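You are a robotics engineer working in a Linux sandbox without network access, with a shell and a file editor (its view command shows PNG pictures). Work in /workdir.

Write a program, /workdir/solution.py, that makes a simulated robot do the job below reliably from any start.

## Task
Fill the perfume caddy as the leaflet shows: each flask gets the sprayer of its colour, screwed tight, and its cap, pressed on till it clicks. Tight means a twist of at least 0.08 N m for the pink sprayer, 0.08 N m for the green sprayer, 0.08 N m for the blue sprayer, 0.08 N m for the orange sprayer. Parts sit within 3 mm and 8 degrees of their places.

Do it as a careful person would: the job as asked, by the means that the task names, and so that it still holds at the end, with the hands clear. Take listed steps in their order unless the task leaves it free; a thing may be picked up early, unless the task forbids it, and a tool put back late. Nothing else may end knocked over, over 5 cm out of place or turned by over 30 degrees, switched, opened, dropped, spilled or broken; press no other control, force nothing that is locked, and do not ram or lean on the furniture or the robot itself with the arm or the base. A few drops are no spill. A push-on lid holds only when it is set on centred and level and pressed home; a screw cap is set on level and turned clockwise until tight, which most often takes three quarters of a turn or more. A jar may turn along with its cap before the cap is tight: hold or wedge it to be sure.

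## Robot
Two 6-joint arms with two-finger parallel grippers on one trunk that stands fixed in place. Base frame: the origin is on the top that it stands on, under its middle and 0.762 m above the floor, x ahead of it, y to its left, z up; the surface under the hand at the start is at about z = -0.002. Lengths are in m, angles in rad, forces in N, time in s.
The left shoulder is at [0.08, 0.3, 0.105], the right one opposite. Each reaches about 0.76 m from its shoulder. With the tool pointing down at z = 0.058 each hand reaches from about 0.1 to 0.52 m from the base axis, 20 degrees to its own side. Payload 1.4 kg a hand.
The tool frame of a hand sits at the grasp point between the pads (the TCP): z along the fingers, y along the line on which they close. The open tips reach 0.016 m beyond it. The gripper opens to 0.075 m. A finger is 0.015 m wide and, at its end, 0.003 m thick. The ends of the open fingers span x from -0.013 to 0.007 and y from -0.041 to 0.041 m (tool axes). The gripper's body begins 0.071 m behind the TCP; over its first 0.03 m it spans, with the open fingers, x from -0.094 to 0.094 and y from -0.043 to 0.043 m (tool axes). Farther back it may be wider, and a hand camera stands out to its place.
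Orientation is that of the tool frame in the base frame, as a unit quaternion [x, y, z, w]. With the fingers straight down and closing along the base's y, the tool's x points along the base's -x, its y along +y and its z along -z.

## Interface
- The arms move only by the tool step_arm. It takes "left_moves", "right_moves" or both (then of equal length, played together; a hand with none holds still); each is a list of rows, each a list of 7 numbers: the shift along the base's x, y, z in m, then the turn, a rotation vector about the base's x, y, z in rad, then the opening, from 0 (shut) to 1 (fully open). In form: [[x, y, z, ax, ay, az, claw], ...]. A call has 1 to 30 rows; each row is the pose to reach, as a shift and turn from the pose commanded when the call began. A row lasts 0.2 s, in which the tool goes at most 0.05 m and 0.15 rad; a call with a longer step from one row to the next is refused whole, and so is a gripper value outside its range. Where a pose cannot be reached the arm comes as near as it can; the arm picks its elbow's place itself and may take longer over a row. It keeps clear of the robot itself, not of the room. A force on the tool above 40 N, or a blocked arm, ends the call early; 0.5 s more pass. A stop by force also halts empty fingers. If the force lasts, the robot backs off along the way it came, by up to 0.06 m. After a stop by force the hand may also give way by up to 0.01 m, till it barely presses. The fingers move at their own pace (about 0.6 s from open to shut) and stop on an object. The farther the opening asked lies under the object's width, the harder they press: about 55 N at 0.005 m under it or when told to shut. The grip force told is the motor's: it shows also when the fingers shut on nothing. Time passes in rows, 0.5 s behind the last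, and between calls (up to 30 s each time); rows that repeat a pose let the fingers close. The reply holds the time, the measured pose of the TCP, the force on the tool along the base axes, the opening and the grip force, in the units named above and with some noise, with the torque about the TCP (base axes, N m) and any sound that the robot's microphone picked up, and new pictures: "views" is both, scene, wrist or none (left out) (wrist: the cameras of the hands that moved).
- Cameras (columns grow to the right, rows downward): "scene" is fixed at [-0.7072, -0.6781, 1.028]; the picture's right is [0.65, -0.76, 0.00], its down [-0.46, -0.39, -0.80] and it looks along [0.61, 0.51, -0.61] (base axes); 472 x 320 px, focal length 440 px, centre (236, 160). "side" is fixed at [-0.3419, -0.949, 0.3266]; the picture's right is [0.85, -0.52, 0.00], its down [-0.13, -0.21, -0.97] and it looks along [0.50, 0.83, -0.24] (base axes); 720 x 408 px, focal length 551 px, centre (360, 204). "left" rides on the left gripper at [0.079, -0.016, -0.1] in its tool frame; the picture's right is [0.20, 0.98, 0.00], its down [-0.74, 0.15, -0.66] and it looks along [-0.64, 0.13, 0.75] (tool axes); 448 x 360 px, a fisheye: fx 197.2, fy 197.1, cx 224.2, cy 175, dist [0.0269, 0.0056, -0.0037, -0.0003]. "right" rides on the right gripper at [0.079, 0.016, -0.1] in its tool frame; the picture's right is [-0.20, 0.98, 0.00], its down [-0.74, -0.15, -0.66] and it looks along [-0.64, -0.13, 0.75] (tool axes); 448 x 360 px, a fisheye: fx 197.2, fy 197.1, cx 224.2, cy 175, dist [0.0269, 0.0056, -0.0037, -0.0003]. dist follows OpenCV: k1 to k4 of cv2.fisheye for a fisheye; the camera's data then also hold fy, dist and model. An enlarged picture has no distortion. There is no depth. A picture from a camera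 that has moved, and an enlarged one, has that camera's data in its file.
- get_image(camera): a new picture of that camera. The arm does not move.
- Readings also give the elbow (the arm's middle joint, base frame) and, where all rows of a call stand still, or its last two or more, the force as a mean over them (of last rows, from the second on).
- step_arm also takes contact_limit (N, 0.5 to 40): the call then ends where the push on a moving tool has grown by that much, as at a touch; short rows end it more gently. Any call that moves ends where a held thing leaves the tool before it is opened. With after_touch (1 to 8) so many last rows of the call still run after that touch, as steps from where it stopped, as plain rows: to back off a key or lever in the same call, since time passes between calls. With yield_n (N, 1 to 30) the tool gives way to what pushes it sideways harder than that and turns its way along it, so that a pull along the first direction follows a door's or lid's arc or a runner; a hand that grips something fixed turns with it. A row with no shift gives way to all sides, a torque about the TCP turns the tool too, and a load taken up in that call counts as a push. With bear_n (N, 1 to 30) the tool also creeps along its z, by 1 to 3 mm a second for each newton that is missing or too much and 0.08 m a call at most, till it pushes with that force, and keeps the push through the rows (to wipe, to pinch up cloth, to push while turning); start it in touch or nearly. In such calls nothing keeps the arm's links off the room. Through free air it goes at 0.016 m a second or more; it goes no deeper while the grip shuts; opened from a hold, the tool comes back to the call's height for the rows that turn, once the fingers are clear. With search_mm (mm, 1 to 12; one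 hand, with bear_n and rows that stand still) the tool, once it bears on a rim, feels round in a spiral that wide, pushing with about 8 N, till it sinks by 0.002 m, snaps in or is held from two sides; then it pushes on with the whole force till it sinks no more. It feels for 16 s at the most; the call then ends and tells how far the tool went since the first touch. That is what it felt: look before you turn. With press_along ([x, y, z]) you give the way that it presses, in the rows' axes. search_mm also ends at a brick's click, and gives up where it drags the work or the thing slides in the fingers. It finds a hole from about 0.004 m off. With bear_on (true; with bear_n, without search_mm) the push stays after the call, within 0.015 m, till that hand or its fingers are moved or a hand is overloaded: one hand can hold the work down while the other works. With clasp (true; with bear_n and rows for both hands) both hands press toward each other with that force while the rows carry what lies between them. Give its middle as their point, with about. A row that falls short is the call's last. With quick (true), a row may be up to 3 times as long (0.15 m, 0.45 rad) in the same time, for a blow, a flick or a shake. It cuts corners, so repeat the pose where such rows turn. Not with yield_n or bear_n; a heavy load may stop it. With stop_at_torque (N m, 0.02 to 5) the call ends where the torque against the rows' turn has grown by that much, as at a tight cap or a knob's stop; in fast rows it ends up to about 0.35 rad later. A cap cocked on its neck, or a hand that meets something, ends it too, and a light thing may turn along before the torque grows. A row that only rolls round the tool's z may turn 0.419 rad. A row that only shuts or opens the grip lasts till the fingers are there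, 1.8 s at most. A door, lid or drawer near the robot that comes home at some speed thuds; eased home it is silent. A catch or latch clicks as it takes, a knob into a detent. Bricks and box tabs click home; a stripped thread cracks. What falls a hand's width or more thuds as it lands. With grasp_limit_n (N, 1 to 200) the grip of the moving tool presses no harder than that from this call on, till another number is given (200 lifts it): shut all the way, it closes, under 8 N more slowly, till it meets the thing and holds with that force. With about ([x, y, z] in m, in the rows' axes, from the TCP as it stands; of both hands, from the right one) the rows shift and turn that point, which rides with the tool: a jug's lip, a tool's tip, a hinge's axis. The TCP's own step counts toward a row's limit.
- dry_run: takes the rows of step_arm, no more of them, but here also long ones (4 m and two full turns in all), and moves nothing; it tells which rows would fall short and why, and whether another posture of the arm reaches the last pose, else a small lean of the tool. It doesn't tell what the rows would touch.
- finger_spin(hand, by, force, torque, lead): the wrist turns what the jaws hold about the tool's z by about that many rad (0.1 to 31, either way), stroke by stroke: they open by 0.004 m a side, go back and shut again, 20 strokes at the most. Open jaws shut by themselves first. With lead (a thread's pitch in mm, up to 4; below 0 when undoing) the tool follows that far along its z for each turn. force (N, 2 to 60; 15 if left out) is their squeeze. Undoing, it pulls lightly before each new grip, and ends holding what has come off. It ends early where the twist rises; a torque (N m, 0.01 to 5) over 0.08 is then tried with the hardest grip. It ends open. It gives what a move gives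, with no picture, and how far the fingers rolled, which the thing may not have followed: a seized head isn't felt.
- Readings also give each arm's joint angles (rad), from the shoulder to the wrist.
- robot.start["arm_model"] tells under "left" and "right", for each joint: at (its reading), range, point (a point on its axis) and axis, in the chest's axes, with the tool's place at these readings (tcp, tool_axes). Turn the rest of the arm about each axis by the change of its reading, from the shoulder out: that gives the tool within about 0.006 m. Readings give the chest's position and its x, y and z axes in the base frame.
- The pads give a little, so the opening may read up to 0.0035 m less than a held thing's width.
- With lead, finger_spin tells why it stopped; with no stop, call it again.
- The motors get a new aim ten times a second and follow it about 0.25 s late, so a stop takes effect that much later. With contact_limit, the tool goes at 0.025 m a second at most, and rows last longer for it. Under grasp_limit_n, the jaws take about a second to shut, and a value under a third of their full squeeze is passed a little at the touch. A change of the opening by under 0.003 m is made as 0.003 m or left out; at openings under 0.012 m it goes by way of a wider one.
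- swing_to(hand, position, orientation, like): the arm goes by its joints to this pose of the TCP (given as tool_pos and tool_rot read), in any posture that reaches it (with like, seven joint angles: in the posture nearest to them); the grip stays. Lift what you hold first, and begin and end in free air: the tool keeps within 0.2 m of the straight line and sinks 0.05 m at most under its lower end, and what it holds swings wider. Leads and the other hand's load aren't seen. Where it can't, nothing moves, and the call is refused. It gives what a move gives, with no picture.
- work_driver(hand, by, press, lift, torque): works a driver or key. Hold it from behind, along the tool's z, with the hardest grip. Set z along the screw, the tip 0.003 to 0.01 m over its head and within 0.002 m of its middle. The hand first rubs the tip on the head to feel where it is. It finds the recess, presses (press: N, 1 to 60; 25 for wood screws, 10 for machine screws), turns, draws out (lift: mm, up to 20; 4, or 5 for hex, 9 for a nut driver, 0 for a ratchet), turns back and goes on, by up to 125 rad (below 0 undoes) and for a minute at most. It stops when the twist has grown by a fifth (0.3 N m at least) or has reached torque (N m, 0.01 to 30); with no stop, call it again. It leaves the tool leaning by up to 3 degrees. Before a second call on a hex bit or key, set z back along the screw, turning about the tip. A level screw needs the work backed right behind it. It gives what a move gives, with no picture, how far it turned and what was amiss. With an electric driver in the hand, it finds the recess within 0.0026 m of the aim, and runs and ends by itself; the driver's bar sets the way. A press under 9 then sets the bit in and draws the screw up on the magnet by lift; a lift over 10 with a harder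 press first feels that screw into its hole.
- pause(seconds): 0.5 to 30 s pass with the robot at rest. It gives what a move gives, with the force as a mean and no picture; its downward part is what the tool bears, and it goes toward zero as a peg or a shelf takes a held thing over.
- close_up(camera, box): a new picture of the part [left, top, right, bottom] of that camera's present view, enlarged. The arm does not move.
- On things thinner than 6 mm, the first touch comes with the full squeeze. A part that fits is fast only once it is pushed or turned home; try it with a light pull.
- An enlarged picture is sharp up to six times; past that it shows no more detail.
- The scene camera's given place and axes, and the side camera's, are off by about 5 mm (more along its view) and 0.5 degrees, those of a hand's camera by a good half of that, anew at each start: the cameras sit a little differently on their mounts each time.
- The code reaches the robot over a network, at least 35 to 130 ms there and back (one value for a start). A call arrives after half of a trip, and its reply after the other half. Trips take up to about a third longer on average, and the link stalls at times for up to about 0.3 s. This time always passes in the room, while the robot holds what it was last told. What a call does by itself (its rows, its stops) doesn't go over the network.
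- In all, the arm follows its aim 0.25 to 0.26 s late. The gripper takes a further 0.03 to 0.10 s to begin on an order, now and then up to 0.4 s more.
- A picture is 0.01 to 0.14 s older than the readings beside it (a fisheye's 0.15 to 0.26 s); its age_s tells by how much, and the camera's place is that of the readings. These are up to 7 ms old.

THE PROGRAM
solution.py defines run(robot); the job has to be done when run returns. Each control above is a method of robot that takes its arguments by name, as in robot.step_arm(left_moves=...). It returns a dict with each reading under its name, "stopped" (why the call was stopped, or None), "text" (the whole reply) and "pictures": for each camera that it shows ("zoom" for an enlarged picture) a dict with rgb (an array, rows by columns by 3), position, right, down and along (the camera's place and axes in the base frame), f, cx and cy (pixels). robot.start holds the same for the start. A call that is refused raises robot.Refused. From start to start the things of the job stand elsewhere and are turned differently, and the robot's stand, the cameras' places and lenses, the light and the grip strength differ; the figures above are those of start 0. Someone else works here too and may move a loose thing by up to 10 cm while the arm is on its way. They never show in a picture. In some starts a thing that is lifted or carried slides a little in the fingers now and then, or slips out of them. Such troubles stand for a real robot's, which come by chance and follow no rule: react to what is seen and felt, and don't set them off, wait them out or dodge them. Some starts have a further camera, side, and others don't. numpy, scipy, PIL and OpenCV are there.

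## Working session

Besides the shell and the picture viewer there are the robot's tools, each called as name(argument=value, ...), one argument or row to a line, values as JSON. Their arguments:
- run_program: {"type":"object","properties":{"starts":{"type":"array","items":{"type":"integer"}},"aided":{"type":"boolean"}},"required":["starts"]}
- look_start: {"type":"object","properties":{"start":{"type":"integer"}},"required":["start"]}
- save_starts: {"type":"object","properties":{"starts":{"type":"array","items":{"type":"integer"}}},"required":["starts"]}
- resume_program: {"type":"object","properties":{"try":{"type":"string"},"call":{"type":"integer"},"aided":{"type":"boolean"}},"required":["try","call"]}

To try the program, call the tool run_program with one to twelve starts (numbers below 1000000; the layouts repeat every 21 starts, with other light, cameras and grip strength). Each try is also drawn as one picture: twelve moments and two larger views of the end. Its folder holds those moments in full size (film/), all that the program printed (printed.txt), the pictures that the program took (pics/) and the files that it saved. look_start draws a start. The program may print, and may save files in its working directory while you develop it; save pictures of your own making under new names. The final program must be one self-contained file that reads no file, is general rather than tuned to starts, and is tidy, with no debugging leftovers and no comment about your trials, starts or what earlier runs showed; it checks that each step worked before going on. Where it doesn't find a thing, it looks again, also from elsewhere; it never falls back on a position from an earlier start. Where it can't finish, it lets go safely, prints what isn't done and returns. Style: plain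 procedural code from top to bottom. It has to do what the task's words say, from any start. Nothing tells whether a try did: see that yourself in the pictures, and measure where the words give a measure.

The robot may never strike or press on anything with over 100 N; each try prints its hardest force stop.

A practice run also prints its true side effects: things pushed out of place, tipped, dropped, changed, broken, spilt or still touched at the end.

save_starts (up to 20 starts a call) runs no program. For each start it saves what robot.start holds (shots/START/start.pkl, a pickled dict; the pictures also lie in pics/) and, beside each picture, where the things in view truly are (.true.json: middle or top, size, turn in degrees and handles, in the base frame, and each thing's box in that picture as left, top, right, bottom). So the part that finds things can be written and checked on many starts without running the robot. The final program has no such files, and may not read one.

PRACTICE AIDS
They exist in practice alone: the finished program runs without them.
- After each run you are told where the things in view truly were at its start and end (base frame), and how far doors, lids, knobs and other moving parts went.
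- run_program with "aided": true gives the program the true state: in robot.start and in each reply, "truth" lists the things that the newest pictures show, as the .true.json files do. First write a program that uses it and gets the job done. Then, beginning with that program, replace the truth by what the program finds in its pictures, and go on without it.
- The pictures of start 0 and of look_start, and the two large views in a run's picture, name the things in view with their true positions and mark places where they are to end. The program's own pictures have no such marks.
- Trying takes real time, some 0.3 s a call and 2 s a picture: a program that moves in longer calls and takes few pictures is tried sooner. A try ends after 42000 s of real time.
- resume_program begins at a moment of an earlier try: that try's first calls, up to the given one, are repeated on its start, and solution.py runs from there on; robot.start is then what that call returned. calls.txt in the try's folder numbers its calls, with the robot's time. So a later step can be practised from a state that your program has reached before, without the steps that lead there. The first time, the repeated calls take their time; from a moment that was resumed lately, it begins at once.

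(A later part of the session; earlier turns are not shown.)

run_program(
  starts=[279,288,283,281,277,286],
)

```text
start 279: the program ran to its end; ended at 2024 s after 1381 calls; force stops 0; side effects: none; picture: runs/054_start279/film.png
truly, at the start (base frame, m): pink scent flask middle [0.377, 0.31, 0.034], turned 24.0 degrees; green scent flask middle [0.32, 0.169, 0.034], turned -123.0 degrees; blue scent flask middle [0.43, -0.375, 0.034], turned -144.0 degrees; orange scent flask middle [0.239, -0.379, 0.034], turned 5.0 degrees; little funnel middle [0.445, -0.308, 0.018], turned 111.0 degrees; dropper middle [0.238, -0.316, 0.026], turned -179.0 degrees; pink sprayer middle [0.317, 0.314, 0.01], turned -81.0 degrees; pink flask cap middle [0.284, 0.24, 0.014], turned 36.0 degrees; green sprayer middle [0.231, 0.165, 0.01], turned 24.0 degrees; green flask cap middle [0.441, 0.307, 0.014], turned 177.0 degrees; blue sprayer middle [0.42, -0.04, 0.043], turned 175.0 degrees; blue flask cap middle [0.288, -0.36, 0.014], turned -171.0 degrees; orange sprayer middle [0.385, -0.066, 0.01], turned -17.0 degrees; orange flask cap middle [0.337, -0.402, 0.014], turned 142.0 degrees; nail polish cap middle [0.513, 0.253, 0.039], turned -93.0 degrees; nail polish bottle middle [0.513, 0.253, 0.017], turned -93.0 degrees
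truly, at the end (base frame, m): pink scent flask middle [0.309, -0.035, 0.04], turned -92.0 degrees; green scent flask middle [0.309, -0.095, 0.04], turned 178.0 degrees; blue scent flask middle [0.309, -0.155, 0.04], turned -2.0 degrees; orange scent flask middle [0.309, -0.215, 0.04], turned 87.0 degrees; little funnel middle [0.289, -0.273, 0.046], turned 158.0 degrees; dropper middle [0.334, -0.272, 0.033], turned 105.0 degrees; pink sprayer middle [0.309, -0.035, 0.056], turned 146.0 degrees; pink flask cap middle [0.309, -0.035, 0.094], turned -14.0 degrees; green sprayer middle [0.309, -0.095, 0.056], turned -121.0 degrees; green flask cap middle [0.309, -0.095, 0.094], turned 133.0 degrees; blue sprayer middle [0.309, -0.155, 0.056], turned -20.0 degrees; blue flask cap middle [0.309, -0.155, 0.094], turned -142.0 degrees; orange sprayer middle [0.309, -0.215, 0.056], turned -134.0 degrees; orange flask cap middle [0.309, -0.215, 0.094], turned -123.0 degrees; face wash tube cap middle [0.258, -0.513, 0.026], turned 88.0 degrees; checked cloth middle [0.32, 0.48, -0.003], its own corners [[0.219, 0.367, -0.002], [0.425, 0.371, -0.002], [0.417, 0.585, -0.001], [0.209, 0.578, -0.004]], 98% lying open
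truly, parts that move: upper vanity chest drawer slides from 0 (shut) to 150 (open) mm: 0 at the start, 0 to 0 on the way, 0 at the end
The pink sprayer is tight at 0.30 N m.
The green sprayer is tight at 0.33 N m.
The blue sprayer is tight at 0.23 N m.
The orange sprayer is tight at 0.29 N m.
The caddy is filled.

start 288: the program ran to its end; ended at 1810 s after 1244 calls; force stops 0; side effects: none; picture: runs/054_start288/film.png
truly, at the start (base frame, m): pink scent flask middle [0.227, 0.157, 0.035], turned -34.0 degrees; green scent flask middle [0.295, 0.3, 0.035], turned 153.0 degrees; blue scent flask middle [0.29, -0.371, 0.035], turned -175.0 degrees; orange scent flask middle [0.518, -0.356, 0.009], turned 122.0 degrees; little funnel middle [0.443, -0.208, 0.019], turned -29.0 degrees; dropper middle [0.41, -0.074, 0.028], turned 60.0 degrees; pink sprayer middle [0.354, 0.266, 0.012], turned 8.0 degrees; pink flask cap middle [0.356, 0.314, 0.015], turned 50.0 degrees; green sprayer middle [0.311, 0.152, 0.012], turned -129.0 degrees; green flask cap middle [0.235, 0.292, 0.015], turned -13.0 degrees; blue sprayer middle [0.491, -0.308, 0.006], turned 8.0 degrees; blue flask cap middle [0.403, -0.34, 0.015], turned 1.0 degrees; orange sprayer middle [0.386, -0.12, 0.012], turned -175.0 degrees; orange flask cap middle [0.411, -0.437, 0.015], turned 48.0 degrees; nail polish cap middle [0.494, 0.267, 0.04], turned -90.0 degrees; nail polish cap middle [0.499, 0.348, 0.04], turned -81.0 degrees
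truly, at the end (base frame, m): pink scent flask middle [0.304, -0.03, 0.041], turned -89.0 degrees; green scent flask middle [0.307, -0.09, 0.041], turned 91.0 degrees; blue scent flask middle [0.311, -0.15, 0.041], turned -89.0 degrees; orange scent flask middle [0.314, -0.21, 0.041], turned 91.0 degrees; little funnel middle [0.297, -0.269, 0.047], turned -18.0 degrees; dropper middle [0.343, -0.265, 0.035], turned 9.0 degrees; pink sprayer middle [0.304, -0.03, 0.057], turned -111.0 degrees; pink flask cap middle [0.304, -0.03, 0.095], turned 4.0 degrees; green sprayer middle [0.307, -0.09, 0.057], turned -87.0 degrees; green flask cap middle [0.307, -0.09, 0.095], turned -53.0 degrees; blue sprayer middle [0.311, -0.15, 0.057], turned 178.0 degrees; blue flask cap middle [0.311, -0.15, 0.095], turned -24.0 degrees; orange sprayer middle [0.314, -0.21, 0.057], turned -132.0 degrees; orange flask cap middle [0.314, -0.21, 0.095], turned 92.0 degrees; face wash tube cap middle [0.279, -0.511, 0.027], turned 91.0 degrees; checked cloth middle [0.29, 0.484, -0.001], its own corners [[0.195, 0.366, -0.001], [0.4, 0.381, -0.001], [0.382, 0.594, 0.001], [0.174, 0.576, -0.002]], 98% lying open
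The pink sprayer is tight at 0.20 N m.
The green sprayer is tight at 0.32 N m.
The blue sprayer is tight at 0.25 N m.
The orange sprayer is tight at 0.16 N m.
The caddy is filled.

start 283: the program ran to its end; ended at 1935 s after 1315 calls; force stops 0; side effects: none; picture: runs/054_start283/film.png
truly, at the start (base frame, m): pink scent flask middle [0.223, 0.297, 0.04], turned -16.0 degrees; green scent flask middle [0.273, 0.156, 0.04], turned 76.0 degrees; blue scent flask middle [0.393, -0.431, 0.04], turned 9.0 degrees; orange scent flask middle [0.366, -0.363, 0.04], turned 60.0 degrees; little funnel middle [0.439, -0.198, 0.024], turned -41.0 degrees; dropper middle [0.419, -0.329, 0.032], turned -37.0 degrees; pink sprayer middle [0.36, 0.182, 0.016], turned 137.0 degrees; pink flask cap middle [0.356, 0.268, 0.019], turned -49.0 degrees; green sprayer middle [0.268, 0.196, 0.016], turned 95.0 degrees; green flask cap middle [0.419, 0.328, 0.019], turned -131.0 degrees; blue sprayer middle [0.461, -0.023, 0.01], turned 15.0 degrees; blue flask cap middle [0.299, -0.42, 0.019], turned -82.0 degrees; orange sprayer middle [0.391, -0.142, 0.016], turned 6.0 degrees; orange flask cap middle [0.479, -0.423, 0.019], turned -150.0 degrees; perfume caddy middle [0.316, -0.143, 0.023], turned -86.0 degrees; nail polish cap middle [0.493, 0.274, 0.045], turned -89.0 degrees
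truly, at the end (base frame, m): pink scent flask middle [0.307, -0.026, 0.046], turned -179.0 degrees; green scent flask middle [0.311, -0.086, 0.046], turned 3.0 degrees; blue scent flask middle [0.316, -0.146, 0.046], turned 92.0 degrees; orange scent flask middle [0.321, -0.206, 0.046], turned 92.0 degrees; little funnel middle [0.305, -0.266, 0.052], turned -1.0 degrees; dropper middle [0.35, -0.261, 0.039], turned 12.0 degrees; pink sprayer middle [0.307, -0.026, 0.062], turned -111.0 degrees; pink flask cap middle [0.307, -0.026, 0.1], turned -54.0 degrees; green sprayer middle [0.311, -0.086, 0.062], turned -113.0 degrees; green flask cap middle [0.311, -0.086, 0.1], turned 154.0 degrees; blue sprayer middle [0.316, -0.146, 0.062], turned 134.0 degrees; blue flask cap middle [0.316, -0.146, 0.1], turned 5.0 degrees; orange sprayer middle [0.321, -0.206, 0.062], turned -129.0 degrees; orange flask cap middle [0.321, -0.206, 0.1], turned -73.0 degrees; face wash tube cap middle [0.291, -0.508, 0.031], turned 92.0 degrees; checked cloth middle [0.285, 0.488, 0.003], its own corners [[0.191, 0.368, 0.003], [0.397, 0.386, 0.003], [0.374, 0.598, 0.005], [0.167, 0.577, 0.002]], 98% lying open
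truly, parts that move: upper vanity chest drawer slides from 0 (shut) to 150 (open) mm: 0 at the start, 0 to 0 on the way, 0 at the end
The pink sprayer is tight at 0.28 N m.
The green sprayer is tight at 0.31 N m.
The blue sprayer is tight at 0.27 N m.
The orange sprayer is tight at 0.28 N m.
The caddy is filled.

start 281: the program ran to its end; ended at 1915 s after 1281 calls; force stops 0; side effects: none; picture: runs/054_start281/film.png
truly, at the start (base frame, m): pink scent flask middle [0.216, 0.165, 0.031], turned 133.0 degrees; green scent flask middle [0.304, 0.316, 0.031], turned -15.0 degrees; blue scent flask middle [0.31, -0.377, 0.031], turned 171.0 degrees; orange scent flask middle [0.38, -0.355, 0.031], turned 66.0 degrees; little funnel middle [0.387, -0.166, 0.015], turned -45.0 degrees; dropper middle [0.407, -0.071, 0.023], turned 25.0 degrees; pink sprayer middle [0.185, 0.229, 0.007], turned 161.0 degrees; pink flask cap middle [0.323, 0.182, 0.011], turned -177.0 degrees; green sprayer middle [0.398, 0.301, 0.007], turned -122.0 degrees; green flask cap middle [0.391, 0.242, 0.011], turned 54.0 degrees; blue sprayer middle [0.363, -0.292, 0.007], turned -91.0 degrees; blue flask cap middle [0.249, -0.387, 0.011], turned 105.0 degrees; orange sprayer middle [0.389, -0.029, 0.007], turned 14.0 degrees; orange flask cap middle [0.2, -0.37, 0.011], turned -170.0 degrees; nail polish cap middle [0.462, 0.268, 0.036], turned -91.0 degrees; nail polish cap middle [0.47, 0.348, 0.036], turned -82.0 degrees
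truly, at the end (base frame, m): pink scent flask middle [0.263, -0.023, 0.037], turned 89.0 degrees; green scent flask middle [0.265, -0.083, 0.037], turned -91.0 degrees; blue scent flask middle [0.266, -0.143, 0.037], turned -91.0 degrees; orange scent flask middle [0.268, -0.203, 0.037], turned 89.0 degrees; little funnel middle [0.25, -0.262, 0.043], turned 94.0 degrees; dropper middle [0.295, -0.26, 0.03], turned 160.0 degrees; pink sprayer middle [0.263, -0.023, 0.053], turned -99.0 degrees; pink flask cap middle [0.263, -0.023, 0.091], turned 152.0 degrees; green sprayer middle [0.265, -0.083, 0.053], turned -97.0 degrees; green flask cap middle [0.265, -0.083, 0.091], turned 19.0 degrees; blue sprayer middle [0.266, -0.143, 0.053], turned -108.0 degrees; blue flask cap middle [0.266, -0.143, 0.091], turned -166.0 degrees; orange sprayer middle [0.268, -0.203, 0.053], turned -110.0 degrees; orange flask cap middle [0.268, -0.203, 0.091], turned -46.0 degrees; face wash tube cap middle [0.224, -0.504, 0.023], turned 90.0 degrees; checked cloth middle [0.265, 0.491, -0.006], its own corners [[0.166, 0.376, -0.005], [0.372, 0.384, -0.005], [0.359, 0.598, -0.004], [0.151, 0.586, -0.007]], 98% lying open
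truly, parts that move: upper vanity chest drawer slides from 0 (shut) to 150 (open) mm: 0 at the start, 0 to 0 on the way, 0 at the end; lower vanity chest drawer slides from 0 (shut) to 150 (open) mm: 0 at the start, 0 to 0 on the way, 0 at the end
The pink sprayer is tight at 0.38 N m.
The green sprayer is tight at 0.23 N m.
The blue sprayer is tight at 0.28 N m.
The orange sprayer is tight at 0.29 N m.
The caddy is filled.

start 277: the program ran to its end; ended at 2023 s after 1407 calls; force stops 0; side effects: none; picture: runs/054_start277/film.png
truly, at the start (base frame, m): pink scent flask middle [0.379, 0.317, 0.032], turned 41.0 degrees; green scent flask middle [0.265, 0.126, 0.032], turned 154.0 degrees; blue scent flask middle [0.182, -0.379, 0.032], turned -7.0 degrees; orange scent flask middle [0.278, -0.42, 0.032], turned 116.0 degrees; little funnel middle [0.351, -0.177, 0.016], turned -3.0 degrees; dropper middle [0.311, -0.331, 0.025], turned -12.0 degrees; pink sprayer middle [0.411, 0.24, 0.012], turned 82.0 degrees; pink flask cap middle [0.291, 0.174, 0.012], turned 144.0 degrees; green sprayer middle [0.205, 0.186, 0.009], turned -132.0 degrees; green flask cap middle [0.205, 0.328, 0.012], turned 122.0 degrees; blue sprayer middle [0.347, -0.245, 0.008], turned 94.0 degrees; blue flask cap middle [0.339, -0.393, 0.012], turned 88.0 degrees; orange sprayer middle [0.409, -0.146, 0.008], turned -173.0 degrees; orange flask cap middle [0.414, -0.383, 0.009], turned 83.0 degrees; lipstick stand middle [0.51, -0.271, 0.007], turned 89.0 degrees; nail polish cap middle [0.481, 0.24, 0.037], turned -94.0 degrees
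truly, at the end (base frame, m): pink scent flask middle [0.267, -0.041, 0.038], turned -4.0 degrees; green scent flask middle [0.265, -0.101, 0.038], turned 86.0 degrees; blue scent flask middle [0.264, -0.161, 0.038], turned 175.0 degrees; orange scent flask middle [0.262, -0.221, 0.038], turned -94.0 degrees; little funnel middle [0.241, -0.279, 0.044], turned -76.0 degrees; dropper middle [0.286, -0.279, 0.032], turned 172.0 degrees; pink sprayer middle [0.267, -0.041, 0.054], turned 141.0 degrees; pink flask cap middle [0.267, -0.041, 0.092], turned 78.0 degrees; green sprayer middle [0.265, -0.101, 0.054], turned -123.0 degrees; green flask cap middle [0.265, -0.101, 0.092], turned 13.0 degrees; blue sprayer middle [0.264, -0.161, 0.054], turned -176.0 degrees; blue flask cap middle [0.264, -0.161, 0.092], turned 118.0 degrees; orange sprayer middle [0.262, -0.221, 0.054], turned -112.0 degrees; orange flask cap middle [0.262, -0.221, 0.092], turned 112.0 degrees; face wash tube cap middle [0.203, -0.519, 0.024], turned 87.0 degrees; face wash tube middle [0.284, -0.523, 0.008], turned 87.0 degrees
The pink sprayer is tight at 0.25 N m.
The green sprayer is tight at 0.19 N m.
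The blue sprayer is tight at 0.18 N m.
Setback: the orange sprayer isn't screwed down tight.
The orange sprayer is tight at 0.17 N m.
The caddy is filled.

start 286: the program ran to its end; ended at 2096 s after 1359 calls; force stops 0; side effects: none; picture: runs/054_start286/film.png
truly, at the start (base frame, m): pink scent flask middle [0.221, 0.204, 0.031], turned 23.0 degrees; green scent flask middle [0.287, 0.176, 0.031], turned 67.0 degrees; blue scent flask middle [0.187, -0.387, 0.031], turned -79.0 degrees; orange scent flask middle [0.329, -0.375, 0.031], turned -106.0 degrees; little funnel middle [0.348, -0.234, 0.015], turned -73.0 degrees; dropper middle [0.412, -0.268, 0.018], turned 34.0 degrees; pink sprayer middle [0.361, 0.239, 0.008], turned -78.0 degrees; pink flask cap middle [0.378, 0.322, 0.011], turned 94.0 degrees; green sprayer middle [0.224, 0.152, 0.008], turned -132.0 degrees; green flask cap middle [0.251, 0.287, 0.011], turned -16.0 degrees; blue sprayer middle [0.409, -0.193, 0.007], turned -175.0 degrees; blue flask cap middle [0.385, -0.391, 0.011], turned -35.0 degrees; orange sprayer middle [0.402, -0.059, 0.008], turned -170.0 degrees; orange flask cap middle [0.28, -0.456, 0.011], turned -159.0 degrees; nail polish cap middle [0.492, 0.317, 0.036], turned -85.0 degrees; nail polish cap middle [0.481, 0.237, 0.036], turned -94.0 degrees
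truly, at the end (base frame, m): pink scent flask middle [0.266, -0.043, 0.037], turned -3.0 degrees; green scent flask middle [0.265, -0.103, 0.037], turned -3.0 degrees; blue scent flask middle [0.263, -0.164, 0.037], turned 88.0 degrees; orange scent flask middle [0.262, -0.223, 0.037], turned -4.0 degrees; little funnel middle [0.24, -0.28, 0.043], turned 96.0 degrees; dropper middle [0.287, -0.281, 0.031], turned 0.0 degrees; pink sprayer middle [0.266, -0.043, 0.053], turned 156.0 degrees; pink flask cap middle [0.266, -0.043, 0.091], turned 11.0 degrees; green sprayer middle [0.265, -0.103, 0.053], turned -103.0 degrees; green flask cap middle [0.265, -0.103, 0.091], turned -49.0 degrees; blue sprayer middle [0.263, -0.164, 0.053], turned 30.0 degrees; blue flask cap middle [0.263, -0.164, 0.091], turned 24.0 degrees; orange sprayer middle [0.262, -0.223, 0.053], turned -30.0 degrees; orange flask cap middle [0.262, -0.223, 0.091], turned -31.0 degrees; face wash tube cap middle [0.203, -0.521, 0.023], turned 87.0 degrees; face wash tube middle [0.284, -0.526, 0.007], turned 87.0 degrees
truly, parts that move: upper vanity chest drawer slides from 0 (shut) to 150 (open) mm: 0 at the start, 0 to 0 on the way, 0 at the end; lower vanity chest drawer slides from 0 (shut) to 150 (open) mm: 0 at the start, 0 to 0 on the way, 0 at the end
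Setback: the fingers didn't close on the pink sprayer as planned.
The pink sprayer is tight at 0.22 N m.
The green sprayer is tight at 0.30 N m.
The blue sprayer is tight at 0.25 N m.
The orange sprayer is tight at 0.19 N m.
The caddy is filled.
```

```bash
cd /workdir && cmp solution.py bak/solution_053.py && echo same && wc -l solution.py && python3 -m py_compile solution.py && echo compiled && ls runs | tail -14 && ls runs/054_start277 runs/053_start266 && grep -nE "open\(|pickle|truth|imwrite|\.save\(" solution.py | head
```

```text
same
2218 solution.py
compiled
052_start243
052_start246
053_start253
053_start261
053_start264
053_start266
053_start270
053_start271
054_start277
054_start279
054_start281
054_start283
054_start286
054_start288
runs/053_start266:
calls.txt
film
film.png
pics
printed.txt
solution.py

runs/054_start277:
calls.txt
film
film.png
pics
printed.txt
solution.py
```

```bash
cd /workdir && for d in runs/053_start* runs/054_start*; do echo "== $d"; cat $d/printed.txt | cut -c1-170 | tail -25; done
```

```text
== runs/053_start253
The pink sprayer is tight at 0.36 N m.
The green sprayer is tight at 0.18 N m.
The blue sprayer is tight at 0.17 N m.
Setback: the fingers didn't close on the orange sprayer as planned.
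The orange sprayer is tight at 0.16 N m.
The caddy is filled.
== runs/053_start261
The pink sprayer is tight at 0.23 N m.
The green sprayer is tight at 0.17 N m.
The blue sprayer is tight at 0.19 N m.
The orange sprayer is tight at 0.22 N m.
The caddy is filled.
== runs/053_start264
The pink sprayer is tight at 0.32 N m.
The green sprayer is tight at 0.18 N m.
The blue sprayer is tight at 0.34 N m.
The orange sprayer is tight at 0.28 N m.
The caddy is filled.
== runs/053_start266
The pink sprayer is tight at 0.27 N m.
The green sprayer is tight at 0.23 N m.
The blue sprayer is tight at 0.31 N m.
Setback: the orange sprayer didn't come up with the hand.
The orange sprayer is tight at 0.28 N m.
The caddy is filled.
== runs/053_start270
Setback: the hand didn't get to the pink sprayer.
The pink sprayer is tight at 0.32 N m.
The green sprayer is tight at 0.23 N m.
The blue sprayer is tight at 0.31 N m.
The orange sprayer is tight at 0.28 N m.
The caddy is filled.
== runs/053_start271
The pink sprayer is tight at 0.18 N m.
The green sprayer is tight at 0.26 N m.
The blue sprayer is tight at 0.21 N m.
The orange sprayer is tight at 0.18 N m.
Setback: the pink sprayer is no longer where it was.
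The caddy is filled.
== runs/054_start277
The pink sprayer is tight at 0.25 N m.
The green sprayer is tight at 0.19 N m.
The blue sprayer is tight at 0.18 N m.
Setback: the orange sprayer isn't screwed down tight.
The orange sprayer is tight at 0.17 N m.
The caddy is filled.
== runs/054_start279
The pink sprayer is tight at 0.30 N m.
The green sprayer is tight at 0.33 N m.
The blue sprayer is tight at 0.23 N m.
The orange sprayer is tight at 0.29 N m.
The caddy is filled.
== runs/054_start281
The pink sprayer is tight at 0.38 N m.
The green sprayer is tight at 0.23 N m.
The blue sprayer is tight at 0.28 N m.
The orange sprayer is tight at 0.29 N m.
The caddy is filled.
== runs/054_start283
The pink sprayer is tight at 0.28 N m.
The green sprayer is tight at 0.31 N m.
The blue sprayer is tight at 0.27 N m.
The orange sprayer is tight at 0.28 N m.
The caddy is filled.
== runs/054_start286
Setback: the fingers didn't close on the pink sprayer as planned.
The pink sprayer is tight at 0.22 N m.
The green sprayer is tight at 0.30 N m.
The blue sprayer is tight at 0.25 N m.
The orange sprayer is tight at 0.19 N m.
The caddy is filled.
== runs/054_start288
The pink sprayer is tight at 0.20 N m.
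The green sprayer is tight at 0.32 N m.
The blue sprayer is tight at 0.25 N m.
The orange sprayer is tight at 0.16 N m.
The caddy is filled.
```

View /workdir/runs/054_start277/film.png

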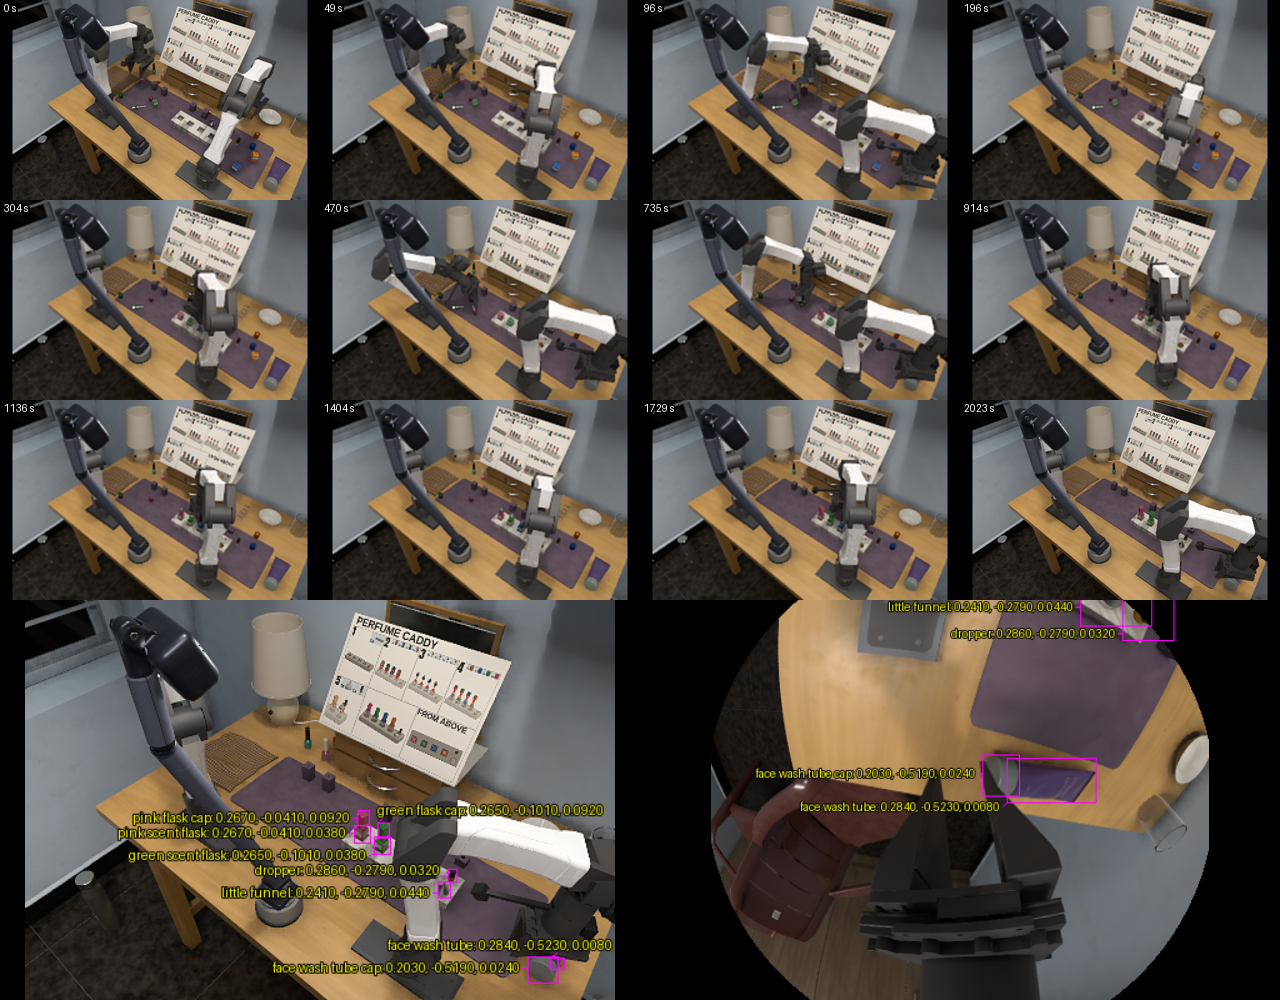

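View /workdir/runs/053_start266/film.png

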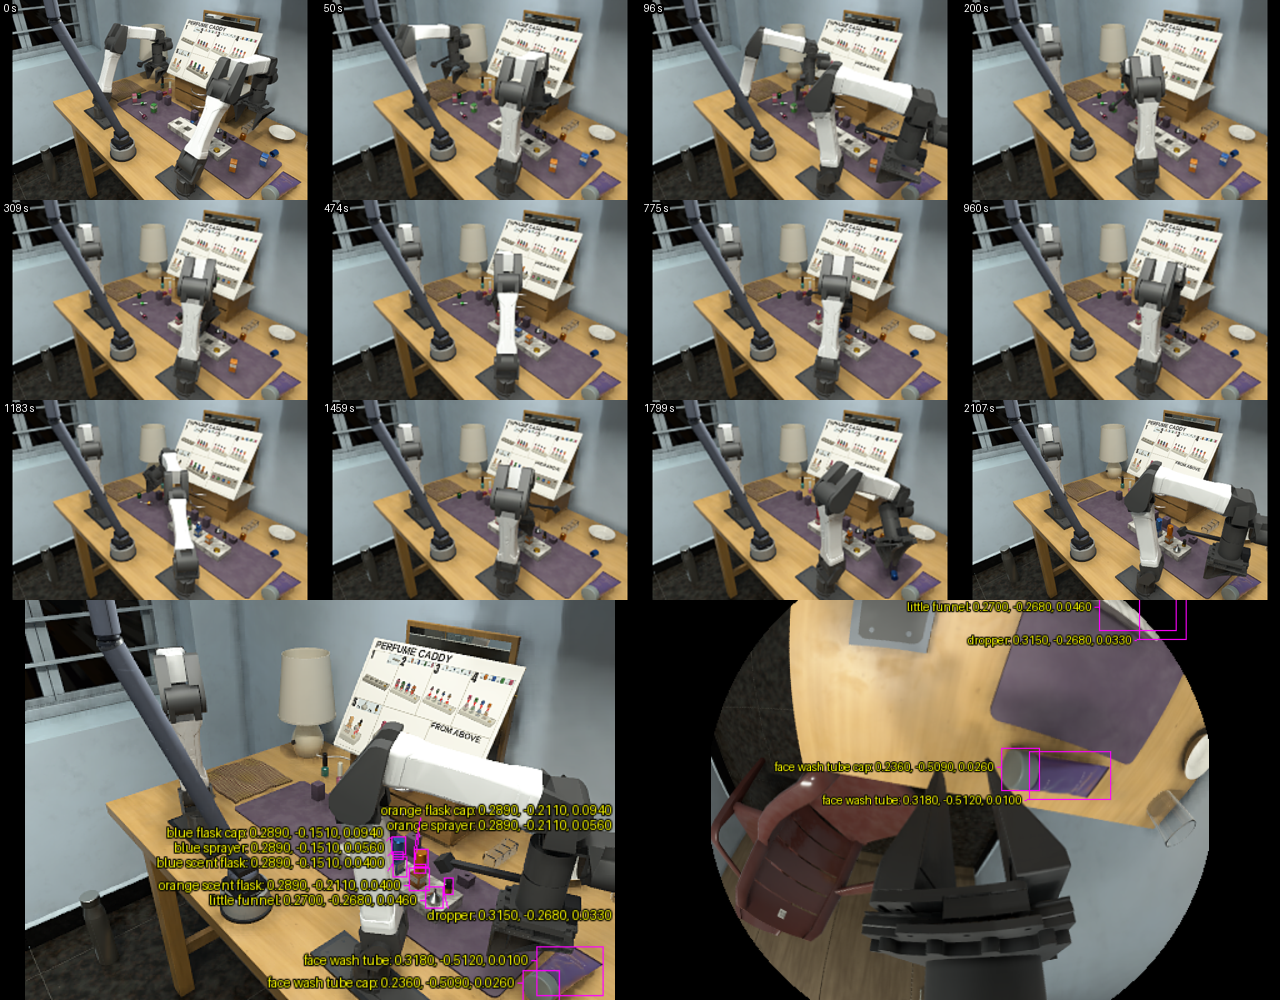

